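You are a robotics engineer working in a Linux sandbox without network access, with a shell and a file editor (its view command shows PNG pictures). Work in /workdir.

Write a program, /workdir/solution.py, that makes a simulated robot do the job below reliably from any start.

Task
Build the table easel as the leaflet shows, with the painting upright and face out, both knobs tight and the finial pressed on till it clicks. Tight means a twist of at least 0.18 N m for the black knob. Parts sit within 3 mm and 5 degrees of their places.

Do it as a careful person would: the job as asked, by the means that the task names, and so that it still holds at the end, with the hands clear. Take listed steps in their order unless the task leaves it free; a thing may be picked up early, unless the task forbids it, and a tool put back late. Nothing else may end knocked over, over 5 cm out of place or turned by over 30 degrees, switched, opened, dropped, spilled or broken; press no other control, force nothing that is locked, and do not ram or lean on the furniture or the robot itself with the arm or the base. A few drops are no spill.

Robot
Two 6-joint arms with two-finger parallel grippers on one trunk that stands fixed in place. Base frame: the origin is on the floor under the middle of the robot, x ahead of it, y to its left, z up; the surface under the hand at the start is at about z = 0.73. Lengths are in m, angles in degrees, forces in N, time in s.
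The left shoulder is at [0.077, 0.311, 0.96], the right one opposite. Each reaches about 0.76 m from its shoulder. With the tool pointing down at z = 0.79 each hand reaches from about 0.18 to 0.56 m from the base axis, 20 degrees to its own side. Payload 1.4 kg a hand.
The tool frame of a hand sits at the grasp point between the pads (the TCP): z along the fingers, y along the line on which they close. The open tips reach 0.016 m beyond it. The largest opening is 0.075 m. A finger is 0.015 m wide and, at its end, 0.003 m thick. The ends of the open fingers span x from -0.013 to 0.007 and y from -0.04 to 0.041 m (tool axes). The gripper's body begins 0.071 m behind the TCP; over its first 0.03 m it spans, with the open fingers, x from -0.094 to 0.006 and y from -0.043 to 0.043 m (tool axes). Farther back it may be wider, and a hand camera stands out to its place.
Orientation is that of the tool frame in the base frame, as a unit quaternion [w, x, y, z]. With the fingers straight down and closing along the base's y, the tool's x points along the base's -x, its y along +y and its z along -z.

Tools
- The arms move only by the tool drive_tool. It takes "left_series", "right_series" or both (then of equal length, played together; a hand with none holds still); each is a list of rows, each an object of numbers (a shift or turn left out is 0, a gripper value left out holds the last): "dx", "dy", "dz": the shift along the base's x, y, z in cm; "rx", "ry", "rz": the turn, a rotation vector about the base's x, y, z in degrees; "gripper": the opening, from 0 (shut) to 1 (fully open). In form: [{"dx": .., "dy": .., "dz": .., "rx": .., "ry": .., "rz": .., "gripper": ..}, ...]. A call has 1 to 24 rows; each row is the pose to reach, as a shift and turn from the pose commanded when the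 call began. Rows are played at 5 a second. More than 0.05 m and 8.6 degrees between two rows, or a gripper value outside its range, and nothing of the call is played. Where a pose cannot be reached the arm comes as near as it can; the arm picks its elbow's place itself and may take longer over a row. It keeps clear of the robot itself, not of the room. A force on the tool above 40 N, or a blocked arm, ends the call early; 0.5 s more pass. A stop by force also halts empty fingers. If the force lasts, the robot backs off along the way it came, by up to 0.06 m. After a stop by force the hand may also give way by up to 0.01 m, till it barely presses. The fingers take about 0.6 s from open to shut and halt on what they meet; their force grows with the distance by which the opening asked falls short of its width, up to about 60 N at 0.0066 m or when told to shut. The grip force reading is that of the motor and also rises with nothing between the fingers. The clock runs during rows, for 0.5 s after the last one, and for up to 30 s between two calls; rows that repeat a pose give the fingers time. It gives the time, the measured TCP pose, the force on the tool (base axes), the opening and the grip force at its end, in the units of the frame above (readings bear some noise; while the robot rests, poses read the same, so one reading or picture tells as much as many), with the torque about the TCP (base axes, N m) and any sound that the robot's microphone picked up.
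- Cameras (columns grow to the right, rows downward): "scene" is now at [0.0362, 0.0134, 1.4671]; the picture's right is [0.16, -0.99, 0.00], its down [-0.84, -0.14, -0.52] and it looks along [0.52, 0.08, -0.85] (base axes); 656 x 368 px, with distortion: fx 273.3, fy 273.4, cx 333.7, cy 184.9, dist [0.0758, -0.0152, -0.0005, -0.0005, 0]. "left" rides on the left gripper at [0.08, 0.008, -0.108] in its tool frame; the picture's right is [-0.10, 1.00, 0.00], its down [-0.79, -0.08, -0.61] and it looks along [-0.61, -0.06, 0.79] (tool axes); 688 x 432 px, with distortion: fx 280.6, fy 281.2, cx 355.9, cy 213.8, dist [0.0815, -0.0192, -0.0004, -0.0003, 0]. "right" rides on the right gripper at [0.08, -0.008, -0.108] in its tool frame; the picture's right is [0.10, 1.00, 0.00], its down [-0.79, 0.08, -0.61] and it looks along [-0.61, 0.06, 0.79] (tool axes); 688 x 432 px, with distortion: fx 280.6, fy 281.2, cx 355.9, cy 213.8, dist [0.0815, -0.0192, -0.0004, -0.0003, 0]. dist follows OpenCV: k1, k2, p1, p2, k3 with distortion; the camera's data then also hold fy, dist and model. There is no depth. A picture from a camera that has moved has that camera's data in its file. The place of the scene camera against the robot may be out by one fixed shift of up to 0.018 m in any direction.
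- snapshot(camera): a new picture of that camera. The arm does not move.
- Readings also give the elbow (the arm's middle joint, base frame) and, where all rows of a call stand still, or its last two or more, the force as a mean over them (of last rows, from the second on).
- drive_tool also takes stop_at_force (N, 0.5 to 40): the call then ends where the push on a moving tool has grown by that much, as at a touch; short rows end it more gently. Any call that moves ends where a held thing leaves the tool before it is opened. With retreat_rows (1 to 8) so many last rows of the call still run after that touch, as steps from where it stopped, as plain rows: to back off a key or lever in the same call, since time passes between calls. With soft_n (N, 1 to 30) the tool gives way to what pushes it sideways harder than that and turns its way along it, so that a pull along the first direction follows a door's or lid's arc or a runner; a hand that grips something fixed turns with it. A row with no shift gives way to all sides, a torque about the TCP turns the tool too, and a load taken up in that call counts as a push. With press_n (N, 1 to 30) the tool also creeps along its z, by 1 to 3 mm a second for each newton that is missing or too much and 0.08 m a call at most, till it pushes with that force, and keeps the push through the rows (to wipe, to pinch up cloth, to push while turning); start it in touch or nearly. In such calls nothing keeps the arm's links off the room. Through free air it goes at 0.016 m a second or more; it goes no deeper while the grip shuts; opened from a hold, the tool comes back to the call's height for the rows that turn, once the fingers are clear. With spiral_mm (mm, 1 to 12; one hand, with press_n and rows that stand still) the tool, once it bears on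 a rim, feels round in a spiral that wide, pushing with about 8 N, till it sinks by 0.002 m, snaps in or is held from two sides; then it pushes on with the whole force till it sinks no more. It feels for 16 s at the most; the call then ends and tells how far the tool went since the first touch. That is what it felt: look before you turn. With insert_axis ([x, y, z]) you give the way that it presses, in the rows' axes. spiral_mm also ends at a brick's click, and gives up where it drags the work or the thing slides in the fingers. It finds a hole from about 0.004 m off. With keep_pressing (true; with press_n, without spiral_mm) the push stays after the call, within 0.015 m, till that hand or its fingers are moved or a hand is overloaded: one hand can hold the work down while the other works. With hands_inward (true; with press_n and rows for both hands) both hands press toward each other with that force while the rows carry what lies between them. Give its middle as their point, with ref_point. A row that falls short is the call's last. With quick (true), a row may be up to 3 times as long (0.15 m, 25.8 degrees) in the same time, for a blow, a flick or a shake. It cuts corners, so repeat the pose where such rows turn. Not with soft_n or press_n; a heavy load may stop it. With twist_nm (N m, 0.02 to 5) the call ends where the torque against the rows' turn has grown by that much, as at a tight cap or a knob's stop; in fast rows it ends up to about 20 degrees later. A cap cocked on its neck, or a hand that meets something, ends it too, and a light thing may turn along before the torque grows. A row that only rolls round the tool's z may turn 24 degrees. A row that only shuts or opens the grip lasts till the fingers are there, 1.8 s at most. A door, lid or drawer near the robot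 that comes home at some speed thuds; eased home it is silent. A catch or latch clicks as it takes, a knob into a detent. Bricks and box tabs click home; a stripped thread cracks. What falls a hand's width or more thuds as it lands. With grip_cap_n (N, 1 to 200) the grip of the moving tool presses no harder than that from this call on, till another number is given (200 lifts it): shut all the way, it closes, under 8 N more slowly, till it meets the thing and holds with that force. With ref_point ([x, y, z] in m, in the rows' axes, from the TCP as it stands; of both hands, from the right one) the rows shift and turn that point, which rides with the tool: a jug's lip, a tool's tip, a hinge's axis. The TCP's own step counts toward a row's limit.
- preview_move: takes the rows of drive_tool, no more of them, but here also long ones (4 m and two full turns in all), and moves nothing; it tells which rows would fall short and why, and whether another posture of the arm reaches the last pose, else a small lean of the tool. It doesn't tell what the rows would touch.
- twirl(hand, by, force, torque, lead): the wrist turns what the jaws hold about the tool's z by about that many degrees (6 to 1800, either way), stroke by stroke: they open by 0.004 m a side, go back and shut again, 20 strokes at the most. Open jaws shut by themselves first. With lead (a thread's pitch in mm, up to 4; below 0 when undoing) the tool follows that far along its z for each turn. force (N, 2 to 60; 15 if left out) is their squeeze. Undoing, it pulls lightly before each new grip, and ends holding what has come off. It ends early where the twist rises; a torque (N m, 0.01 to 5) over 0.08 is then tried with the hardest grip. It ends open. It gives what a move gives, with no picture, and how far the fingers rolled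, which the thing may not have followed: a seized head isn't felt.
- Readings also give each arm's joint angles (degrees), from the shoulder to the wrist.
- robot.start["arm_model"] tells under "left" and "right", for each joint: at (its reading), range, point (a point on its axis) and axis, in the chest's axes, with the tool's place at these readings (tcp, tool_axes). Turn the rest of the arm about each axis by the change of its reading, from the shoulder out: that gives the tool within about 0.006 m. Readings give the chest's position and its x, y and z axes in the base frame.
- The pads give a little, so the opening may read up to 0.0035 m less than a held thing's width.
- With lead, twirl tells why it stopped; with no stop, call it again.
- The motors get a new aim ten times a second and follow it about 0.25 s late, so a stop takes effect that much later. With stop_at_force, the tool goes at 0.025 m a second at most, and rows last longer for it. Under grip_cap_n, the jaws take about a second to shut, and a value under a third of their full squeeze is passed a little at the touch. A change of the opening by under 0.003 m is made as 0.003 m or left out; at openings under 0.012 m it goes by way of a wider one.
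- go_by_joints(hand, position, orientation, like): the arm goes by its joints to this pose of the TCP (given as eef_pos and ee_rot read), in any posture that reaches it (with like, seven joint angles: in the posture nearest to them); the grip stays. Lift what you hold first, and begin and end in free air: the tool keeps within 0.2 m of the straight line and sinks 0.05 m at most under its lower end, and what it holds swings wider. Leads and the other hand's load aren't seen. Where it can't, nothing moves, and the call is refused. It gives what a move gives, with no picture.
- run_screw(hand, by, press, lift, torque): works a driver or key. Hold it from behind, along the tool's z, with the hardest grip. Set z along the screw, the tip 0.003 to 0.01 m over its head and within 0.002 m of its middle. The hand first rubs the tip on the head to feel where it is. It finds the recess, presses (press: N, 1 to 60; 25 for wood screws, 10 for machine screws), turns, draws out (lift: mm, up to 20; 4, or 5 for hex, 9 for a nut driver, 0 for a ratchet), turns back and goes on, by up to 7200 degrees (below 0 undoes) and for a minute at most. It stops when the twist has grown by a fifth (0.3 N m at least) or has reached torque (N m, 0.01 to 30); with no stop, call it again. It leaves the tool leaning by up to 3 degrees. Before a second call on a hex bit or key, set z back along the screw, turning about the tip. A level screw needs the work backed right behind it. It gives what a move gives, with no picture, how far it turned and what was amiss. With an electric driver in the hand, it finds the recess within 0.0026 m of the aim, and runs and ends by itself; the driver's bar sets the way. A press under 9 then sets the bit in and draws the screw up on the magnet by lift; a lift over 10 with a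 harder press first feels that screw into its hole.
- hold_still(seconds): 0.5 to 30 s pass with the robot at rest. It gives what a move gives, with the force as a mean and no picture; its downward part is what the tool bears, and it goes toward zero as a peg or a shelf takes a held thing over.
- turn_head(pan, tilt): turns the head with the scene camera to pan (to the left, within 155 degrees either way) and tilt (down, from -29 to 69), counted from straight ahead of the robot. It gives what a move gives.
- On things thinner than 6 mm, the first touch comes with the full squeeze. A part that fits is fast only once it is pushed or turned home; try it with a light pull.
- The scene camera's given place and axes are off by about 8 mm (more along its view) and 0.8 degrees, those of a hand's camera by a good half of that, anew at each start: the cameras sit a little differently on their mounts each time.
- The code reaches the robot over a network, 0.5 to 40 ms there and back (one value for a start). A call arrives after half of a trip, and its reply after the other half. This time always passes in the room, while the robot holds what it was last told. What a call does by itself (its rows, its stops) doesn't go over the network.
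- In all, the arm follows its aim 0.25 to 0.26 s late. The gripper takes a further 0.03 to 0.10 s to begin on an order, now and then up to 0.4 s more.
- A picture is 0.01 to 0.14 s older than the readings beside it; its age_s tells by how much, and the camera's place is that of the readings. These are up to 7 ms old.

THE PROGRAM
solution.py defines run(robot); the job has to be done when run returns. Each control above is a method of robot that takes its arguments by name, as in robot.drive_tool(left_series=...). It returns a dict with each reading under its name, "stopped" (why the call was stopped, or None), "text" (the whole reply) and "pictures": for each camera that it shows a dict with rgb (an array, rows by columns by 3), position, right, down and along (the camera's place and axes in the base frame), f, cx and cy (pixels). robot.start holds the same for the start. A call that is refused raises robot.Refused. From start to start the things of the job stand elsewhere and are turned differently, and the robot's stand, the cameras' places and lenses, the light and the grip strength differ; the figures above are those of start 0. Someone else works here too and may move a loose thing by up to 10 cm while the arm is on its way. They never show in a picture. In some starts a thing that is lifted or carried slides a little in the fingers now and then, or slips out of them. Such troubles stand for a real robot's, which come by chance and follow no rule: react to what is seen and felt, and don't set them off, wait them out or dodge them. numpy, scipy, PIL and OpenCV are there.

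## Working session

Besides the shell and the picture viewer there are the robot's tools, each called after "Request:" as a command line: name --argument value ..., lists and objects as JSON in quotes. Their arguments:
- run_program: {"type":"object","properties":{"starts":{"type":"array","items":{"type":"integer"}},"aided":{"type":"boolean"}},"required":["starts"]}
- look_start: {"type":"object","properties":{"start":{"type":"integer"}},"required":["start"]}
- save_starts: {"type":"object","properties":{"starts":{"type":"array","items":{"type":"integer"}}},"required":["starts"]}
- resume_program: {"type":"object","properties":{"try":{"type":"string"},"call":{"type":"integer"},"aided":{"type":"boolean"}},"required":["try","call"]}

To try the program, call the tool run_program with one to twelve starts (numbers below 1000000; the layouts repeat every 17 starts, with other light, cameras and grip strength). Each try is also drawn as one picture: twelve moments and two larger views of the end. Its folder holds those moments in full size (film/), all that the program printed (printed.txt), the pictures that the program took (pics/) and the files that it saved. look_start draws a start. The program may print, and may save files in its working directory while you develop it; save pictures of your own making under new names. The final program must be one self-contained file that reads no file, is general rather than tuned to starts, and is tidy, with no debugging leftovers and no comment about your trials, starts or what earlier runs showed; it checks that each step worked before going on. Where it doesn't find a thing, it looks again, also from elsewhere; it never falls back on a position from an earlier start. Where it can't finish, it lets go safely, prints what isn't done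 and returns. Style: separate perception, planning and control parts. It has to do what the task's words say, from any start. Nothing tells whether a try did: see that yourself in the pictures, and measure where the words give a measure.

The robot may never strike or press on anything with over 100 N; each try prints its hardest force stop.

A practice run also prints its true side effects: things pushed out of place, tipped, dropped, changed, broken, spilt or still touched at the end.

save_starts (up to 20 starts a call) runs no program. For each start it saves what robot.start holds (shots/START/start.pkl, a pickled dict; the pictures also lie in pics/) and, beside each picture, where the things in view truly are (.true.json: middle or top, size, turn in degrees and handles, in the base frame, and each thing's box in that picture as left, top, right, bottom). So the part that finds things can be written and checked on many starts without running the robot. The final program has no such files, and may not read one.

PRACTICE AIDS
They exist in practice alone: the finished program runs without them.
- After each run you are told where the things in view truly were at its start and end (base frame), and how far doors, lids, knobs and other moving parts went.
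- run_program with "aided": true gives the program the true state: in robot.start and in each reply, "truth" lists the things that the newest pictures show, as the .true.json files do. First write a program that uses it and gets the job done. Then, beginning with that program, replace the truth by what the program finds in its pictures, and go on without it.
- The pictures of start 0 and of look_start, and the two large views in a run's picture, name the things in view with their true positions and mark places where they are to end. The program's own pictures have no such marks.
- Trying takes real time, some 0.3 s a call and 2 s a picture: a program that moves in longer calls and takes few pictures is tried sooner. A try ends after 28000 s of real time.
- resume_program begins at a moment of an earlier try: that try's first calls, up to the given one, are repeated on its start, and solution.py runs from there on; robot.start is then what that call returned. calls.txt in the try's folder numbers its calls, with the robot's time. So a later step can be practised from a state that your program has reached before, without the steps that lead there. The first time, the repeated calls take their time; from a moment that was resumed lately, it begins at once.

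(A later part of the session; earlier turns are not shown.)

```bash
cd /workdir/dev; cat src/n_job.py; cat src/m_fitting.py
```

```text
# ======================================================================
# Control, part 6: the whole job
# ======================================================================

class Job:
    TRIES = 7

    def __init__(self, robot):
        self.world = World()
        self.rig, self.planner = Rig(robot, self.world), SitePlanner(self.world)
        self.handling = Handling(self.world, self.rig, self.planner)
        self.scouting = Scouting(self.handling)
        self.base, self.site, self.last_places = self.world.one("base"), None, []

    def is_done(self, step, tolerance=2.3 * MM):
        thing = self.world.at(step)
        if not (thing and thing.known and all(map(self.world.at, step.hosts))):
            return False
        if step.kind.name in ("knob", "finial"):
            return thing.fast
        return not step.hosts or self.world.misplacement(step) < tolerance

    def stand_base(self, step):
        """Sets the base where the arms reach all of the easel."""
        if self.site is None:
            self.site = self.planner.site()
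        off = step_between(self.site, self.base.pose)
        if self.base.holder or np.linalg.norm(off[:3]) > 8 * MM or np.linalg.norm(off[3:]) > 4 * DEG:
            self.handling.put_down(self.base, self.handling.bring(self.base, resting(self.site, step.kind)))
        self.base.place = step

    def fit(self, step):
        """Fits a step's part, or sets right one that is in but not at its place."""
        thing, fitting = self.world.at(step), FITTINGS.get(step.kind.name, Fitting)
        if not thing:
            spare = [thing for thing in self.world.all(step.kind.name) if not thing.place]
            goal = goal_of(step, self.base.pose @ EASEL)
            thing = next((thing for thing in spare if thing.holder), None) or self.planner.easiest(spare, goal)[0]
            self.world.relabel(thing, inverse(self.handling.bring(thing, goal)) @ goal.pose)
            checkpoint(self.rig, "holding " + step.name, site=self.site)  # DEV
            fitting(self.handling, step, thing).run()
        elif fitting is not Threading and not self.is_done(step):
            hand, tool, width = self.planner.best_finisher(thing)
            self.handling.seize(hand, thing, tool, width)
            fitting(self.handling, step, thing).run(is_in=True)
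        if fitting is Threading and not thing.fast:
            checkpoint(self.rig, "threaded", site=self.site)  # DEV
            Tightening(self.handling, step, thing).run()
        if not self.is_done(step):
            raise Setback(f"the {step.name} is not at its place")

    def recover(self, setback):
        """Notes what has failed, and forgets a thing that is not where it was believed to be."""
        if self.handling.attempt and not isinstance(setback, Slipped):
            self.planner.failures.append(self.handling.attempt)
        self.handling.attempt = None
        thing = setback.thing if isinstance(setback, Missing) else None
        hand = thing and thing.holder
        if hand and not isinstance(setback, Slipped) and abs(hand.opening - thing.width) < 4.5 * MM:
            self.handling.shake(hand, 3, 5)
        elif thing:
            self.last_places = [thing.middle]
            if hand:
                self.world.forget(thing)
                self.handling.open_and_withdraw(hand, thing.width)
            self.scouting.park_hands()
            self.world.forget(thing)
            thing.place = thing.place if thing is self.base else None

    def work_at(self, step):
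        """Does a step, if need be in several tries."""
        setback, self.planner.failures = None, []
        for _ in range(self.TRIES):
            note("STEP", step.name)  # DEV
            try:
                if setback:
                    self.recover(setback)
                self.scouting.catch_up(self.last_places)
                (self.fit if step.hosts else self.stand_base)(step)
                checkpoint(self.rig, step.name, site=self.site)  # DEV
                return
            except Setback as trouble:
                setback = trouble
                print(f"{step.name}: {setback}")
                note("SETBACK", setback)  # DEV
        if not (self.world.at(step) and self.base.known):
            raise setback

    def look_back(self):
        """Looks once more at the parts that only friction keeps at their places."""
        self.scouting.check_base()
        steps = [step for step in STEPS if step.kind.name in ("peg", "painting")]
        for thing in map(self.world.at, steps):
            self.world.loosen(thing, thing.surprises)
        for step, hand in itertools.product(steps, self.world.hands.values()):
            Fitting(self.handling, step, self.world.at(step), hand).inspect(1.0 * MM)

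    def build(self):
        for step in STEPS:
            if not self.is_done(step):
                self.work_at(step)
        try:
            self.look_back()
        except Setback as setback:
            print(f"last look: {setback}")
        for step in STEPS:
            if not self.is_done(step, 3 * MM):
                self.work_at(step)

    def let_go(self):
        """Puts down whatever a hand still holds, and takes both hands clear."""
        for thing in self.world.things:
            if thing.holder:
                space = self.planner.space(without=thing)
                route = self.planner.by_table(thing.kind, self.planner.takers(thing, space), {}, space)
                if route:
                    self.handling.put_down(thing, route.pose)
        self.scouting.park_hands()

    def run(self):
        for stage in (self.build, self.let_go):
            try:
                stage()
            except Exception as trouble:
                traceback.print_exc(file=__import__("sys").stdout) if not isinstance(trouble, Setback) else None  # DEV
                print(f"Giving up: {trouble}")
        undone = [step.name for step in STEPS if not self.is_done(step, 3 * MM)]
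        print("Not done: " + ", ".join(undone) if undone else "The easel is built.")


def run(robot):
    Job(robot).run()
# ======================================================================
# Control, part 4: fitting a held part into its place
# ======================================================================

HOVER = 6 * MM


class Fitting:
    """One step of the leaflet, from the moment at which a hand holds the part the right way."""

    tap = 0.0

    def __init__(self, handling, step, thing, hand=None):
        self.handling, self.world, self.rig, self.planner = handling, handling.world, handling.rig, handling.planner
        self.step, self.thing, self.hand = step, thing, hand or thing.holder
        self.watcher = self.world.other(self.hand)
        self.base = self.world.one("base")
        self.hosts = [self.world.at(host) for host in step.hosts]
        self.marks, self.seen, self.open_grasp = step.tips, set(), None

    @property
    def grasp(self):
        """The tool's pose in the part's axes, also while the fingers are open round it."""
        return inverse(self.thing.local) if self.thing.holder else self.open_grasp

    def part_at(self, height):
        """Where the part belongs at that height over its place, as its hosts now stand."""
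        poses = np.array([host.pose @ inverse(host.place.place) @ self.step.lifted(height) for host in self.hosts])
        if len(poses) == 1:
            return poses[0]
        ends = transform_each(poses, self.step.tips)
        return frame(poses[:, :3, 2].sum(0), ends[1] - ends[0], ends.mean(0)) @ shift(*-self.step.tips.mean(0))

    def tool_at(self, height, spin=0.0):
        return self.part_at(height) @ turn_z(spin) @ self.grasp

    @property
    def out(self):
        return unit(self.part_at(1.0)[:3, 3] - self.part_at(0.0)[:3, 3])

    @property
    def height(self):
        return np.max((apply(self.thing.pose, self.step.tips) - apply(self.part_at(0), self.step.tips)) @ self.out)

    @property
    def offsets(self):
        """How far each mark on the part is beside its way."""
        off = apply(self.thing.pose, self.marks) - apply(self.part_at(self.height), self.marks)
        return off - np.outer(off @ self.out, self.out)

    def report(self, tag):  # DEV
        R = self.world.at(STEPS[0]).pose[:3, :3] @ EASEL[:3, :3]  # DEV
        note("  %s height %.1f off" % (tag, self.height * 1e3), (self.offsets @ R * 1e3).round(1).tolist(), "rot", (R.T @ self.thing.pose[:3, :3] @ step_between(self.part_at(0), self.thing.pose)[3:] / DEG).round(1), "sd %.2f" % (self.doubt_measure()(self.world.cov) * 1e3), "F", self.rig.reply[self.hand.name + "_wrist_force"], "base", (self.base.pose[:2, 3] * 1e3).round(), round(heading(self.base.pose) / DEG))  # DEV

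    def doubt_measure(self):
        """A function that tells from a covariance how well the marks are known against the hosts."""
        slopes = np.concatenate([
            self.world.slope(self.thing, host, frame(self.out, (0.6, 0.7, 0.4), mark))[:3] * [[1], [1], [0.5]]
            for host, mark in zip(itertools.cycle(self.hosts), apply(self.thing.pose, self.marks))])
        return lambda covariance: math.sqrt(np.trace(slopes @ covariance @ slopes.T) / len(self.marks))

    def glance(self):
        """Looks with each camera that can tell something from where it is."""
        nodes, doubt = [self.thing] + self.hosts, self.doubt_measure()
        for hand in (self.hand, self.watcher):
            if doubt(View(self.world, hand.lens, hand.camera).promise(nodes)) < 0.85 * doubt(self.world.cov):
                self.seen |= self.handling.look(hand, nodes)
        self.report("seen")  # DEV

    def sweep(self):
        """Some poses that the working hand goes through."""
        heights = np.linspace(0, self.step.travel + STAND_OFF, 2 + int(self.step.travel / 0.05))
        return [self.tool_at(0) @ shift(z=-BACK_OFF)] + [self.tool_at(height) for height in heights]

    def inspect(self, enough):
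        """Takes the other hand round till its pictures show the part well enough against its hosts."""
        nodes, doubt = [self.thing] + self.hosts, self.doubt_measure()
        for _ in range(3):
            if doubt(self.world.cov) < enough:
                break
            postures = [] if self.grasp is None else self.hand.frames_for(np.array(self.sweep()))
            sweep = [pair for frames in postures if np.all(np.isfinite(frames)) for pair in arm_shapes(frames, self.hand.opening)]
            focus = apply(self.thing.pose, self.marks).mean(0)
            posture, left = self.planner.best_outlook(self.watcher, nodes, focus, doubt, self.planner.space(arm=self.hand, more=sweep))
            note("  outlook %.2f -> %.2f" % (doubt(self.world.cov) * 1e3, left * 1e3))  # DEV
            if left > doubt(self.world.cov) or posture is self.watcher.q:
                break
            self.handling.go(self.watcher, posture)
            self.seen |= self.handling.look(self.watcher, nodes)
            self.report("seen")  # DEV

    def push_of(self, force):
        """The force and torque at the tool that push the part along its way."""
        along = -self.hand.pose[:3, :3].T @ self.out * force
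        return np.r_[along, np.cross(apply(inverse(self.grasp), self.step.tips).mean(0), along)]

    def move(self, height, speed=0.025, force=0.0, free=False):
        """Leads the part along its way. A slanted wrist gives way to one side under a push, unless it is told the force."""
        astray = not free and np.linalg.norm(self.offsets, axis=1).max() > 1.5 * MM and self.height < self.step.travel
        self.rig.line(self.hand, self.tool_at(height), speed, [self.tool_at(self.height + 0.5 * MM)] * int(astray),
                      push=self.push_of(force), free=free)
        self.report("move to %.1f:" % (height * 1e3))  # DEV

    def review(self, enough=math.inf):
        """Looks again after a touch: the part may sit otherwise in the fingers, and the base may have shifted."""
        self.handling.shake(self.hand, 0.45, 0.7)
        self.world.loosen(self.base, on_a_level(self.base.pose, 0.3, 0.2))
        self.glance()
        self.inspect(enough)

    def approach(self):
        travel = self.step.travel
        self.handling.make_room(self.hand, self.sweep())
        self.handling.go(self.hand, self.hand.joints_to_reach(self.tool_at(travel + STAND_OFF)))
        self.move(travel + 2 * HOVER, free=True)
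        self.glance()
        self.inspect(0.45 * MM)
        if self.seen.isdisjoint(self.hosts):
            raise Missing(self.base)
        if self.thing not in self.seen:
            raise Missing(self.thing)

    def enter(self, depth):
        """Taps till the part goes in."""
        travel = self.step.travel
        for _ in range(10):
            self.move(travel + HOVER, free=True)
            for deeper in (0, 5 * MM, 10 * MM):
                self.move(travel - depth - deeper, force=self.tap)
                self.review()
                if self.height < travel - 0.6 * depth:
                    return
                self.inspect(0.6 * MM)
                if self.height > travel - 0.8 * MM or np.abs(self.offsets).max() > 2.5 * MM:
                    break
            self.move(travel + 2 * HOVER, free=True)
        raise Setback(f"the {self.step.name} does not go in")

    def work_in(self, force):
        """Rocks a part that binds about its tips, pushing it on a little; then eases off."""
        start = self.height
        pivot = frame(self.step.out, (0.6, 0.7, 0.4), apply(self.step.lifted(0), self.step.tips).mean(0))
        pivot = inverse(self.step.lifted(0)) @ pivot
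        lean = min(2.5 * DEG, 2.5 * MM / np.linalg.norm(self.grasp[:3, 3] - pivot[:3, 3]))
        tools = [self.part_at(start - 3 * MM * t) @ pivot @ turn(lean * math.sin(math.pi * t) * (X * math.cos(a) + Y * math.sin(a)))
                 @ inverse(pivot) @ self.grasp for t, a in zip(np.linspace(0, 1, 20), np.arange(20) * 50 * DEG)]
        self.rig.follow(self.hand, self.hand.joints_to_reach(np.array(tools)), self.push_of(force), free=False)
        self.report("worked %d" % force)  # DEV
        self.move(self.height)

    def slide_home(self):
        self.move(-2 * MM, 0.05)
        for force in (3, 5, 5, 8, 8, 12, 12, 16, 16, 0):
            self.review(1.0 * MM)
            if self.height < 1.2 * MM:
                return
            before = self.height
            self.work_in(force)
            if before - self.height > 2 * MM and self.height > 3 * MM:
                self.move(-2 * MM, 0.03)
        raise Setback(f"the {self.step.name} does not go home")

    def placed_at(self, height):
        """The pose in which the part would rest at that height."""
        return self.part_at(height) @ inverse(self.step.lifted(0)) @ self.step.place

    def leave_at(self, height, covariance):
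        """From now on the part counts as a piece of the easel."""
        self.world.put(self.thing, self.placed_at(height), covariance, self.base, self.base)
        self.thing.place = self.step

    def let_go(self, height=0.0):
        """Opens the hand, and makes sure that the part stays."""
        self.leave_at(height, spread(1.5, 0.7))
        self.open_grasp = None
        self.handling.open_and_withdraw(self.hand, self.thing.width)
        self.seen = self.handling.look(self.hand, [self.thing]) | self.handling.look(self.watcher, [self.thing])
        self.inspect(1.0 * MM)
        note("  placed", six(step_between(self.base.pose @ EASEL @ self.step.place, self.thing.pose)), "%.1f" % (self.world.misplacement(self.step) * 1e3))  # DEV
        if self.thing not in self.seen:
            self.find_on_its_way(max(height, 0.3 * self.step.travel))

    def find_on_its_way(self, highest):
        """Looks for a part that was let go anywhere from its place up to some height."""
        heights = np.arange(0, highest + 5 * MM, 6 * MM)
        doubt = spread_at(self.thing.pose, frame(self.out, (0.6, 0.7, 0.4), self.thing.middle), spread((1, 1, 3), 1.5))
        in_view = False
        for hand in (self.hand, self.watcher):
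            view = View(self.world, self.rig.picture(hand.name), hand.camera)
            view.check([thing for thing in self.world.things if thing.root is self.base and thing is not self.thing])
            merits = view.merits_at(self.thing, [inverse(self.thing.pose) @ self.placed_at(height) for height in heights], doubt)
            note("  on its way", merits.round(2))  # DEV
            if merits.max() > 0.62:
                self.leave_at(heights[merits.argmax()], doubt)
                view.match([self.thing])
                return
            in_view |= merits[0] > 0
        if in_view:
            raise Missing(self.thing)

    def break_off(self, setback):
        """After a setback, a part that is well in is left there, and one that is not is drawn clear."""
        if not self.thing.holder or np.abs(self.offsets).max() > 8 * MM or self.height > self.step.travel + STAND_OFF:
            return
        if isinstance(setback, Slipped) or self.height < self.step.travel - 5 * MM:
            self.let_go(max(self.height, 0.0))
            raise Setback(str(setback))
        self.rig.line(self.hand, shift(*self.out * (self.step.travel + STAND_OFF - self.height)) @ self.hand.pose, 0.03, free=False)

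    def put_in(self):
        self.approach()
        self.enter(min(7 * MM, self.step.travel))

    def finish(self):
        self.slide_home()
        self.let_go()

    def run(self, is_in=False):
        self.handling.attempt = self.hand, self.tool_at(0)
        try:
            if not is_in:
                self.put_in()
            self.finish()
        except Setback as setback:
            self.break_off(setback)
            raise


class Pegging(Fitting):
    """A peg has no stop, so it is slid to its depth by eye. It pivots between the pads easily, and then it binds."""

    tap = 0.5

    def __init__(self, *arguments):
        super().__init__(*arguments)
        self.marks = np.r_[self.step.tips, -0.7 * self.step.tips]

    def regrip(self):
        """Lets the peg find its own line in the hole, and takes it anew."""
        self.open_grasp = self.grasp
        self.leave_at(self.height, spread((0.8, 0.8, 1.0), 2.5))
        self.rig.grip(self.hand, self.thing.width + LEAVING_SLACK)
        self.glance()
        self.inspect(0.7 * MM)
        self.rig.line(self.hand, self.tool_at(self.height), 0.02, free=False)
        self.handling.close_on(self.hand, self.thing, self.grasp, self.thing.width)
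        self.report("regripped")  # DEV

    def slide_home(self):
        stalls = 0
        for _ in range(14):
            before = self.height
            way = np.clip(-before, -10 * MM, 4 * MM)
            self.move(before + way, 0.015, force=-np.clip(way / (6 * MM), -1.0, 1.0))
            self.review(0.8 * MM)
            if abs(self.height) < 1.0 * MM:
                return
            stalls = stalls + 1 if (self.height - before) / way < 0.35 else 0
            if stalls >= 2 and self.height < self.step.travel - 7 * MM:
                self.regrip()
                stalls = 0
        raise Setback(f"the {self.step.name} does not come to its depth")


class Pressing(Fitting):
    """The finial is pushed on till it clicks."""

    def __init__(self, *arguments):
        super().__init__(*arguments)
        self.clicks_before = self.rig.clicks

    def put_in(self):
        self.approach()
        self.enter(4 * MM)

    def finish(self):
        for force in (3, 3, 8, 14, 19, 23, 27, 31, 35):
            height = self.height
            self.move(max(height - 5 * MM, -MM), 0.003, force)
            self.move(min(height, max(self.height, 0.0)))
            self.review()
            if self.rig.clicks > self.clicks_before:
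                self.thing.fast = True
                return self.let_go()
        raise Setback("the finial does not click")


# ======================================================================
# Control, part 5: screwing the knobs on
# ======================================================================

THREAD_PITCH = 1.0 * MM
SPIN_STEP = 7.5 * DEG


class Turning(Fitting):
    """Strokes about a stud's axis, along which the tool need not lie."""

    def spins(self):
        """The longest clockwise series of spins that the arm can go through."""
        spins = -np.arange(96) * SPIN_STEP
        postures = self.hand.joints_to_reach(np.array([self.tool_at(self.step.travel / 2, spin) for spin in spins]))
        good = joint_room(postures) > 7 * DEG
        if self.thing.holder:
            above = np.array([self.tool_at(self.step.travel + STAND_OFF, spin) for spin in spins])
            good &= joint_room(self.hand.joints_to_reach(above)) > 1.5 * DEG
        balls = arm_balls(self.hand.frames_at(postures[good]), hand_balls(self.thing.width + TAKING_SLACK))
        good[good] = self.planner.space(without=self.thing).clearance(balls) > 3 * MM
        runs = [list(run) for is_good, run in itertools.groupby(range(len(spins)), good.item) if is_good]
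        if max(map(len, runs), default=0) < 5:
            raise Setback(f"the {self.hand.name} hand has no room to turn the {self.step.name}")
        return spins[max(runs, key=len)[:26]]

    def sweep(self):
        return [self.tool_at(self.step.travel / 2, spin) for spin in self.spins()[::-3]] + super().sweep()

    def stroke(self, start, end, height, per_row=SPIN_STEP, **options):
        tools = [self.tool_at(height, start + t * (end - start)) for t in eased(abs(end - start) / per_row)]
        self.rig.follow(self.hand, self.hand.joints_to_reach(np.array(tools)), free=False, **options)
        note("  stroke %d" % ((end - start) / DEG), six(step_between(self.part_at(height) @ turn_z(end), self.hand.pose @ inverse(self.grasp))), "T %.2f" % self.torque, self.hand.opening)  # DEV

    @property
    def torque(self):
        """How hard the knob holds against the hand, with the arm's own friction."""
        return np.dot(self.rig.reply[f"{self.hand.name}_torque"], self.out)


class Threading(Turning):
    """Sets a knob on its stud and gives it a first stroke, so that it stays there."""

    def put_in(self):
        spins = self.spins()
        self.world.relabel(self.thing, turn_z(-spins[0]))
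        self.approach()
        travel, end = self.step.travel, spins[-1] - spins[0]
        for _ in range(6):
            self.move(travel + HOVER, free=True)
            self.move(travel - 4 * MM, force=0.5)
            self.review(0.5 * MM)
            if np.abs(self.offsets).max() < 2.5 * MM:
                self.stroke(0, end, travel - 3.5 * MM, 6 * DEG, push=self.push_of(1.0))
                self.review(0.5 * MM)
                if self.height < travel - 1.1 * MM and np.abs(self.offsets).max() < 1.5 * MM:
                    return
                self.stroke(end, 0, travel - 2 * MM)
            self.move(travel + 2 * HOVER, free=True)
        raise Setback(f"the {self.step.name} does not take the thread")

    def finish(self):
        self.let_go(self.height)


class Tightening(Turning):
    """Turns a knob that sits on its stud till it is tight."""

    TIGHT = 0.26

    def __init__(self, handling, step, thing):
        hand, grasp, _ = handling.planner.best_finisher(thing)
        super().__init__(handling, step, thing, hand)
        self.open_grasp, self.free_torques, self.turned = grasp, [0.17], 0.0

    @property
    def spin(self):
        return heading(inverse(self.part_at(0)) @ self.hand.pose @ inverse(self.grasp))

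    @property
    def twist(self):
        """By how much the torque is over that of the knob's free turning."""
        return self.torque - np.median(self.free_torques)

    def turn_on(self, start, end, per_row):
        """Turns the gripped knob; tells whether it met with resistance."""
        try:
            self.stroke(start, end, self.height - 0.5 * MM, per_row, opening=0.0, twist_nm=0.22)
            resisted = self.twist > self.TIGHT / 2
        except Stopped as stop:
            note("  ", stop, "T %.2f" % self.torque)  # DEV
            resisted = True
        if abs(self.hand.opening - self.thing.width) > 4 * MM:
            raise Setback(f"the fingers slid off the {self.step.name}")
        angle = (start - end) / 2 - wrap(self.spin - (start + end) / 2)
        self.turned += max(angle, 10 * DEG)
        self.free_torques += [] if resisted else [self.torque]
        self.thing.local = self.thing.local @ shift(z=-THREAD_PITCH * angle / (2 * math.pi))
        self.world.loosen(self.thing, spread((0.1, 0.1, 0.07), 0.1))
        return resisted

    def is_tight(self):
        """Turns on a little, slowly: the knob must hold against that."""
        start = self.spin
        for angle in (2.5, 4.5, 6.5, 9):
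            self.stroke(self.spin, start - angle * DEG, self.height, 1.5 * DEG)
            if self.twist > self.TIGHT:
                return True
        return False

    def screw_down(self, spins):
        """A tight knob takes the whole easel along, so near the seat the strokes are made slowly and in short pieces."""
        for count in itertools.count():
            self.stroke(spins.mean() + wrap(self.spin - spins.mean()), spins[0], self.height, opening=self.thing.width + TAKING_SLACK)
            if count % 3 == 0:
                self.review()
            piece, per_row = (65 * DEG, SPIN_STEP) if self.height > 2.8 * MM else (24 * DEG, 3.5 * DEG)
            for start, end in itertools.pairwise(np.linspace(spins[0], spins[-1], 1 + math.ceil(np.ptp(spins) / piece))):
                if self.turn_on(start, end, per_row) and self.is_tight():
                    return
            if self.turned > 9 * 2 * math.pi:
                raise Setback(f"the {self.step.name} does not come tight")

    def leave(self):
        """Lets go and looks: the easel may have turned about the stud."""
        self.handling.open_and_withdraw(self.hand, self.thing.width + 5 * MM)
        self.world.loosen(self.base, spread_at(self.base.pose, pose(None, self.thing.middle), spread((2, 2, 0), (0, 0, 3))))
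        self.handling.look(self.hand, [self.thing])
        self.review(0.4 * MM)

    def run(self):
        self.handling.attempt = self.hand, self.tool_at(0)
        spins = self.spins()
        entries = np.array([self.tool_at(self.height, spin) @ shift(z=-BACK_OFF) for spin in spins])
        entry = np.argmax(joint_room(self.hand.rough_joints(entries)))
        note("spins", spins[[0, -1]] / DEG, self.hand.name, "tilt", angle_between(self.grasp[:3, 2], -Z) / DEG, self.grasp[:3, 3] * 1e3)  # DEV
        self.handling.park(self.watcher)
        self.handling.go(self.hand, self.hand.joints_to_reach(entries[entry]), self.thing.width + TAKING_SLACK)
        self.glance()
        try:
            self.rig.line(self.hand, self.tool_at(self.height, spins[entry]))
            self.screw_down(spins)
        finally:
            self.leave()
        if self.height > 2.5 * MM:
            raise Setback(f"the {self.step.name} binds above its seat")
        self.thing.fast = True


FITTINGS = {"peg": Pegging, "knob": Threading, "finial": Pressing}
```

```bash
cd /workdir/dev; cat src/l1_skills.py src/l2_scouting.py
```

```text
# ======================================================================
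# Control, part 2: looking, taking, passing and putting down
# ======================================================================

class Handling:
    def __init__(self, world, rig, planner):
        self.world, self.rig, self.planner = world, rig, planner
        self.attempt = None

    def make_room(self, hand, tools):
        """Takes the other arm away if it is too near to some poses of this one's tool."""
        other = self.world.other(hand)
        if not self.world.held_by(other) and self.planner.in_the_way(hand, tools):
            self.park(other)

    def go(self, hand, posture, opening=None):
        """Takes a hand to a posture; the other arm makes room if it has to."""
        other = self.world.other(hand)
        self.make_room(hand, hand.frames_at(posture)[6:])
        path = self.planner.path(hand, posture)
        if path is None and not self.world.held_by(other):
            self.park(other)
            path = self.planner.path(hand, posture)
        if path is None:
            raise Setback(f"the {hand.name} arm has no free way")
        self.rig.travel(hand, path, opening)
        self.shake(hand)

    def park(self, hand):
        """Takes a hand out of the way, after the other one if that blocks it."""
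        for mover in (hand, self.world.other(hand), hand):
            if np.abs(hand.q - PARKED).max() < 5 * DEG:
                return
            path = self.planner.path(mover, PARKED)
            if path is not None:
                self.rig.travel(mover, path)
                self.shake(mover)

    def shake(self, hand, shift_mm=0.3, turn_deg=0.5):
        """What a hand holds may have shifted a little in its fingers."""
        thing = self.world.held_by(hand)
        if thing:
            self.world.loosen(thing, thing.slipping(shift_mm, turn_deg))

    def close_on(self, hand, thing, tool, width):
        """Grips a part that lies between the fingers, which centre it and square it up."""
        off = step_between(hand.pose, thing.pose @ tool) * (1, 0, 1, 0, 1, 0)
        self.rig.grip(hand, max(0.0, width - thing.kind.squeeze))
        note("  grip", hand.opening, width, self.rig.reply[hand.name + "_finger_force"])  # DEV
        if not -4.5 * MM < hand.opening - width < 2.5 * MM:
            self.open_and_withdraw(hand, width + 5 * MM)
            raise Missing(thing)
        self.world.put(thing, hand.pose @ nudge(off) @ inverse(tool), np.zeros((6, 6)), hand, hand)
        self.shake(hand, 0.9, 1.6)
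        thing.place, thing.width, thing.fast, hand.load = None, width, False, thing.kind.mass

    def stir(self, thing):
        """Whatever lies near a part that is taken or put down may shift a little."""
        for other in self.world.things:
            if other.known and other.parent is None and np.linalg.norm(other.middle - thing.middle) < other.shape.radius + thing.shape.radius:
                self.world.loosen(other, 0.3 ** 2 * other.surprises)

    def observe(self, hand, wanted=()):
        """Updates the belief from a new picture of a hand's camera; gives the view and the merit of each thing in it."""
        view = View(self.world, self.rig.picture(hand.name), hand.camera)
        TRACE.append(("look", hand.name, dump(self.world), [self.world.things.index(t) for t in wanted], self.rig.robot.count))  # DEV
        before = [inverse(view.pose) @ t.pose for t in wanted]  # DEV
        if self.world.doubt(hand.camera, hand)[1, 1] > (0.4 * MM) ** 2:
            view.match_fingers()
        found = view.check([thing for thing in self.world.things if thing in wanted
                            or thing.known and np.linalg.norm(thing.middle - view.pose[:3, 3]) < 0.4 + thing.shape.radius])
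        note("  look", hand.name, "#%d" % self.rig.robot.count, len(found), "bad:", [t.kind.name for t in found if not found[t]], [(t.kind.name, found.get(t) and round(float(found[t]), 2), six(step_between(b, inverse(view.pose) @ t.pose))) for t, b in zip(wanted, before)])  # DEV
        return view, found

    def look(self, hand, wanted=()):
        """Gives those of the wanted things that a new picture shows where they are believed to be."""
        view, found = self.observe(hand, wanted)
        for thing in found:
            is_due = found[thing] if thing.kind.name == "painting" else thing in wanted and not thing.place
            if is_due and not thing.way_round_known and view.turn_right_way_round(thing) and thing in wanted:
                self.attempt = None
                raise Setback(f"the {thing.kind.name} is another way round than it seemed")
        return {thing for thing in wanted if found.get(thing)}

    def reach(self, hand, goal):
        """Takes the tool along its own axis to a pose; backs off and comes again if it lands too far off."""
        aim = goal
        for tolerance in (1.5 * MM, 2 * MM, 2.5 * MM, math.inf):
            self.rig.line(hand, aim, 0.04)
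            miss = step_between(goal, hand.pose)[:3]
            note("  reach", six(step_between(goal, hand.pose)))  # DEV
            if np.linalg.norm(miss * (1, 0.6, 1)) < tolerance:
                break
            aim = aim @ shift(*np.clip(-0.4 * miss, -MM, MM))
            self.rig.line(hand, goal @ shift(z=-16 * MM))

    def seize(self, hand, thing, tool, width):
        """Brings the fingers round a part, looking twice on the way, and shuts them."""
        self.attempt = hand, thing.pose @ tool
        self.go(hand, hand.joints_to_reach(thing.pose @ tool @ shift(z=-BACK_OFF)), self.planner.opening_round(hand, thing, tool, width))
        for back in (BACK_OFF, 0.6 * BACK_OFF):
            if not thing.parent:
                self.world.loosen(thing, on_a_level(thing.pose, 0.7, 0.5, 0.3, 0.5))
            if not self.look(hand, [thing]) and not thing.parent:
                raise Missing(thing)
            self.rig.line(hand, thing.pose @ tool @ shift(z=0.4 * BACK_OFF - back))
        self.reach(hand, thing.pose @ tool)
        self.close_on(hand, thing, tool, width)

    def take(self, hand, thing, grasp):
        """Takes a part from where it rests, or from the other hand."""
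        giver, held_before = thing.holder, thing.width
        self.seize(hand, thing, grasp.tool[0], grasp.width[0])
        if giver:
            self.open_and_withdraw(giver, held_before)
        else:
            self.stir(thing)
            self.rig.line(hand, shift(*resting(thing.pose, thing.kind).clear) @ hand.pose)
        self.look(hand, [thing])

    def open_and_withdraw(self, hand, width):
        self.rig.grip(hand, width + LEAVING_SLACK)
        hand.load = 0.0
        self.rig.line(hand, self.planner.way_out(hand, BACK_OFF))

    def pass_over(self, thing, route):
        giver = thing.holder
        self.go(giver, giver.joints_to_reach(route.pose @ inverse(thing.local)))
        self.look(giver, [thing])
        self.take(self.world.other(giver), thing, route.next_grasp)

    def put_down(self, thing, spot):
        hand = thing.holder
        self.attempt = hand, spot @ inverse(thing.local)
        self.make_room(hand, [spot @ inverse(thing.local)])
        self.go(hand, hand.joints_to_reach(shift(z=0.03) @ spot @ inverse(thing.local)))
        self.look(hand, [thing])
        self.rig.line(hand, shift(z=8 * MM) @ spot @ inverse(thing.local))
        self.rig.line(hand, shift(z=-2.5 * MM) @ spot @ inverse(thing.local), 0.02, free=False)
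        off = step_between(pose(None, thing.middle), pose(None, thing.middle) @ pose(thing.pose[:3, :3] @ spot[:3, :3].T))
        x, y, _ = thing.middle - apply(spot, thing.shape.middle)
        T = shift(x, y) @ spot @ turn(spot[2, :3] * off[5])
        note("  put down", six(step_between(T, thing.pose)))  # DEV
        self.stir(thing)
        self.world.put(thing, T, on_a_level(T, 2, 2, 0.5, 0.3))
        self.open_and_withdraw(hand, thing.width)
        if not self.look(hand, [thing]):
            raise Missing(thing)

    def shove(self, hand, thing, start, end):
        """Pushes or drags a part with the shut fingertips; afterward it has to be found anew."""
        self.attempt, tip = (hand, start), (start @ FINGERTIP)[:3, 3]
        spot = apply(inverse(thing.pose), tip)
        self.park(self.world.other(hand))
        self.go(hand, hand.joints_to_reach(shift(z=0.03) @ start), FULL_OPENING)
        self.world.loosen(thing, on_a_level(thing.pose, 0.7, 0.5, 0.3, 0.5))
        if not self.look(hand, [thing]):
            raise Missing(thing)
        start, end = shift(*apply(thing.pose, spot) - tip) @ np.array([start, end])
        self.rig.line(hand, shift(z=0.018) @ start, opening=0.0)
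        self.rig.line(hand, start, 0.03, free=False)
        self.rig.line(hand, end, 0.03, free=False)
        self.rig.line(hand, shift(z=0.03) @ blend(start, end, 0.85), via=[blend(start, end, 0.85)], free=False)
        self.rig.grip(hand, FULL_OPENING / 2)
        self.stir(thing)
        self.attempt = None
        raise Missing(thing, "had to be pushed within reach")

    def bring(self, thing, goal):
        """Gets the part into a hand that can put it at the goal; gives the look-alike pose that it will have there."""
        for _ in range(7):
            _, route = self.planner.easiest([thing], goal)
            note(" route", thing.kind.name, "%.1f" % route.cost, route.hand.name, route.then, *([(route.grasp.tool[0, :3, 3] * 1e3).round(), route.grasp.tool[0, :3, 2].round(2), route.grasp.tool[0, :3, 1].round(2)] if route.grasp else []), route.pose[..., :3, 3].round(3).tolist())  # DEV
            if route.then == "shove":
                self.shove(route.hand, thing, *route.pose)
            elif not thing.holder:
                self.park(self.world.other(route.hand))
                self.take(route.hand, thing, route.grasp)
            elif route.then == "other hand":
                self.pass_over(thing, route)
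            elif route.then == "table":
                self.put_down(thing, route.pose)
            else:
                return route.pose
        raise Setback(f"no way was found to hold the {thing.kind.name} right")
# ======================================================================
# Control, part 3: looking round for things
# ======================================================================

HEAD_POSES = ((0, 58), (18, 52), (-18, 52), (0, 66))


def points_around(places, radius):
    """A grid of points just over the table, within a radius of any of the places."""
    step = min(radius / 3, 0.035)
    grid = np.stack(np.meshgrid(*(np.arange(low, high, step) for low, high in WORK_AREA.T), TABLE_Z + 0.02), -1).reshape(-1, 3)
    near = np.linalg.norm(grid[:, None, :2] - np.array(places)[:, :2], axis=2).min(1) < radius
    return grid[near & (grid[:, 0] > 0.2) & (grid[:, 0] < 0.7)]


class Scouting:
    def __init__(self, handling):
        self.handling, self.world, self.rig, self.planner = handling, handling.world, handling.rig, handling.planner
        self.finder, self.head_pose, self.surveyed = Finder(self.world), None, False

    @property
    def unknown(self):
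        return [thing for thing in self.world.things if not thing.known]

    def head_view(self, head_pose):
        turned, self.head_pose = head_pose != self.head_pose, head_pose
        if turned:
            self.rig.turn_head(*head_pose)
        picture = self.rig.picture("scene")
        if turned:
            self.world.put(self.world.head, picture.stated_pose, spread((10, 10, 13), 0.6))
        return View(self.world, picture, self.world.head)

    def find_flat_things(self):
        """Finds the base, the tray and the board with the head's camera."""
        flat = [thing for thing in self.world.things if thing.kind.lies_flat]
        for head_pose in HEAD_POSES:
            view = self.head_view(head_pose)
            self.finder.find_flat_things(view)
            if all(thing.known for thing in flat):
                return
        raise Setback(f"the {self.unknown[0].kind.name} was not found")

    def look_over(self, points, most):
        """Takes pictures of some points with each free hand, as long as they add enough. Forgets loose parts that are gone."""
        merits = collections.defaultdict(list)
        for hand in self.world.hands.values():
            for _ in range(0 if self.world.held_by(hand) else most):
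                posture, gain = self.planner.best_overview(hand, points, self.finder.shots)
                note("  overview", hand.name, "%.3f" % (gain / len(points)))  # DEV
                if gain < 0.04 * len(points):
                    break
                self.handling.go(hand, posture)
                view, found = self.handling.observe(hand)
                self.finder.keep(view, found)
                for thing in found:
                    merits[thing].append(found[thing])
            self.handling.park(hand)
        for thing in merits:
            if len(merits[thing]) >= 2 and not (any(merits[thing]) or thing.parent or thing.kind.lies_flat):
                self.world.forget(thing)

    def find_parts(self, points):
        """Looks for the missing parts at these points first, then where they seem to be, then everywhere."""
        everywhere = points_around([self.world.origin.pose[:3, 3]], 1.0)
        for count in range(6):
            if not self.unknown:
                return
            self.look_over(points, 3 if count else 5)
            places = self.finder.find_parts(0.56 if count else 0.62)
            points = points_around(places, 0.04) if places and count % 3 < 2 else everywhere
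        if self.unknown:
            raise Setback(f"the {self.unknown[0].kind.name} was not found")

    def park_hands(self):
        for hand in self.world.hands.values():
            self.handling.park(hand)

    def survey(self):
        """Finds all the things of the job, and maps whatever else stands about."""
        self.world.clutter = Clutter(Clutter.limits())
        self.park_hands()
        self.find_flat_things()
        self.world.clutter = Clutter.seen_in(self.finder.shots, self.world.things).raised()
        self.find_parts(points_around([self.world.one(name).middle for name in ("tray", "board")], 0.25))
        self.world.clutter = Clutter.seen_in(self.finder.shots, self.world.things)
        self.finder.shots, self.surveyed = [], True
        checkpoint(self.rig, "surveyed")  # DEV

    def find_again(self, places):
        """Finds the things that were forgotten, beginning round some places. Meanwhile the hands keep well over the table."""
        clutter, self.world.clutter = self.world.clutter, self.world.clutter.raised()
        try:
            self.find_flat_things()
            self.find_parts(points_around(places, 0.11))
        finally:
            self.world.clutter, self.finder.shots = clutter, []

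    def check_base(self):
        """Looks with the head's camera whether the base still stands where it is believed."""
        view, base = self.head_view(self.head_pose or HEAD_POSES[0]), self.world.one("base")
        TRACE.append(("head", dump(self.world), self.rig.robot.count))  # DEV
        note("  head #%d" % self.rig.robot.count, view.amounts([base])[base].round(), view.merits_at(base, [np.eye(4)], base.surprises))  # DEV
        if not base.holder and view.amounts([base])[base] > 20 and view.merits_at(base, [np.eye(4)], base.surprises)[0] < 0.5:
            raise Missing(base)

    def catch_up(self, places):
        """Makes sure that all things are known; those that were lost were last at these places."""
        if not self.surveyed:
            self.survey()
        elif self.unknown:
            self.find_again(places)
        else:
            self.check_base()
```

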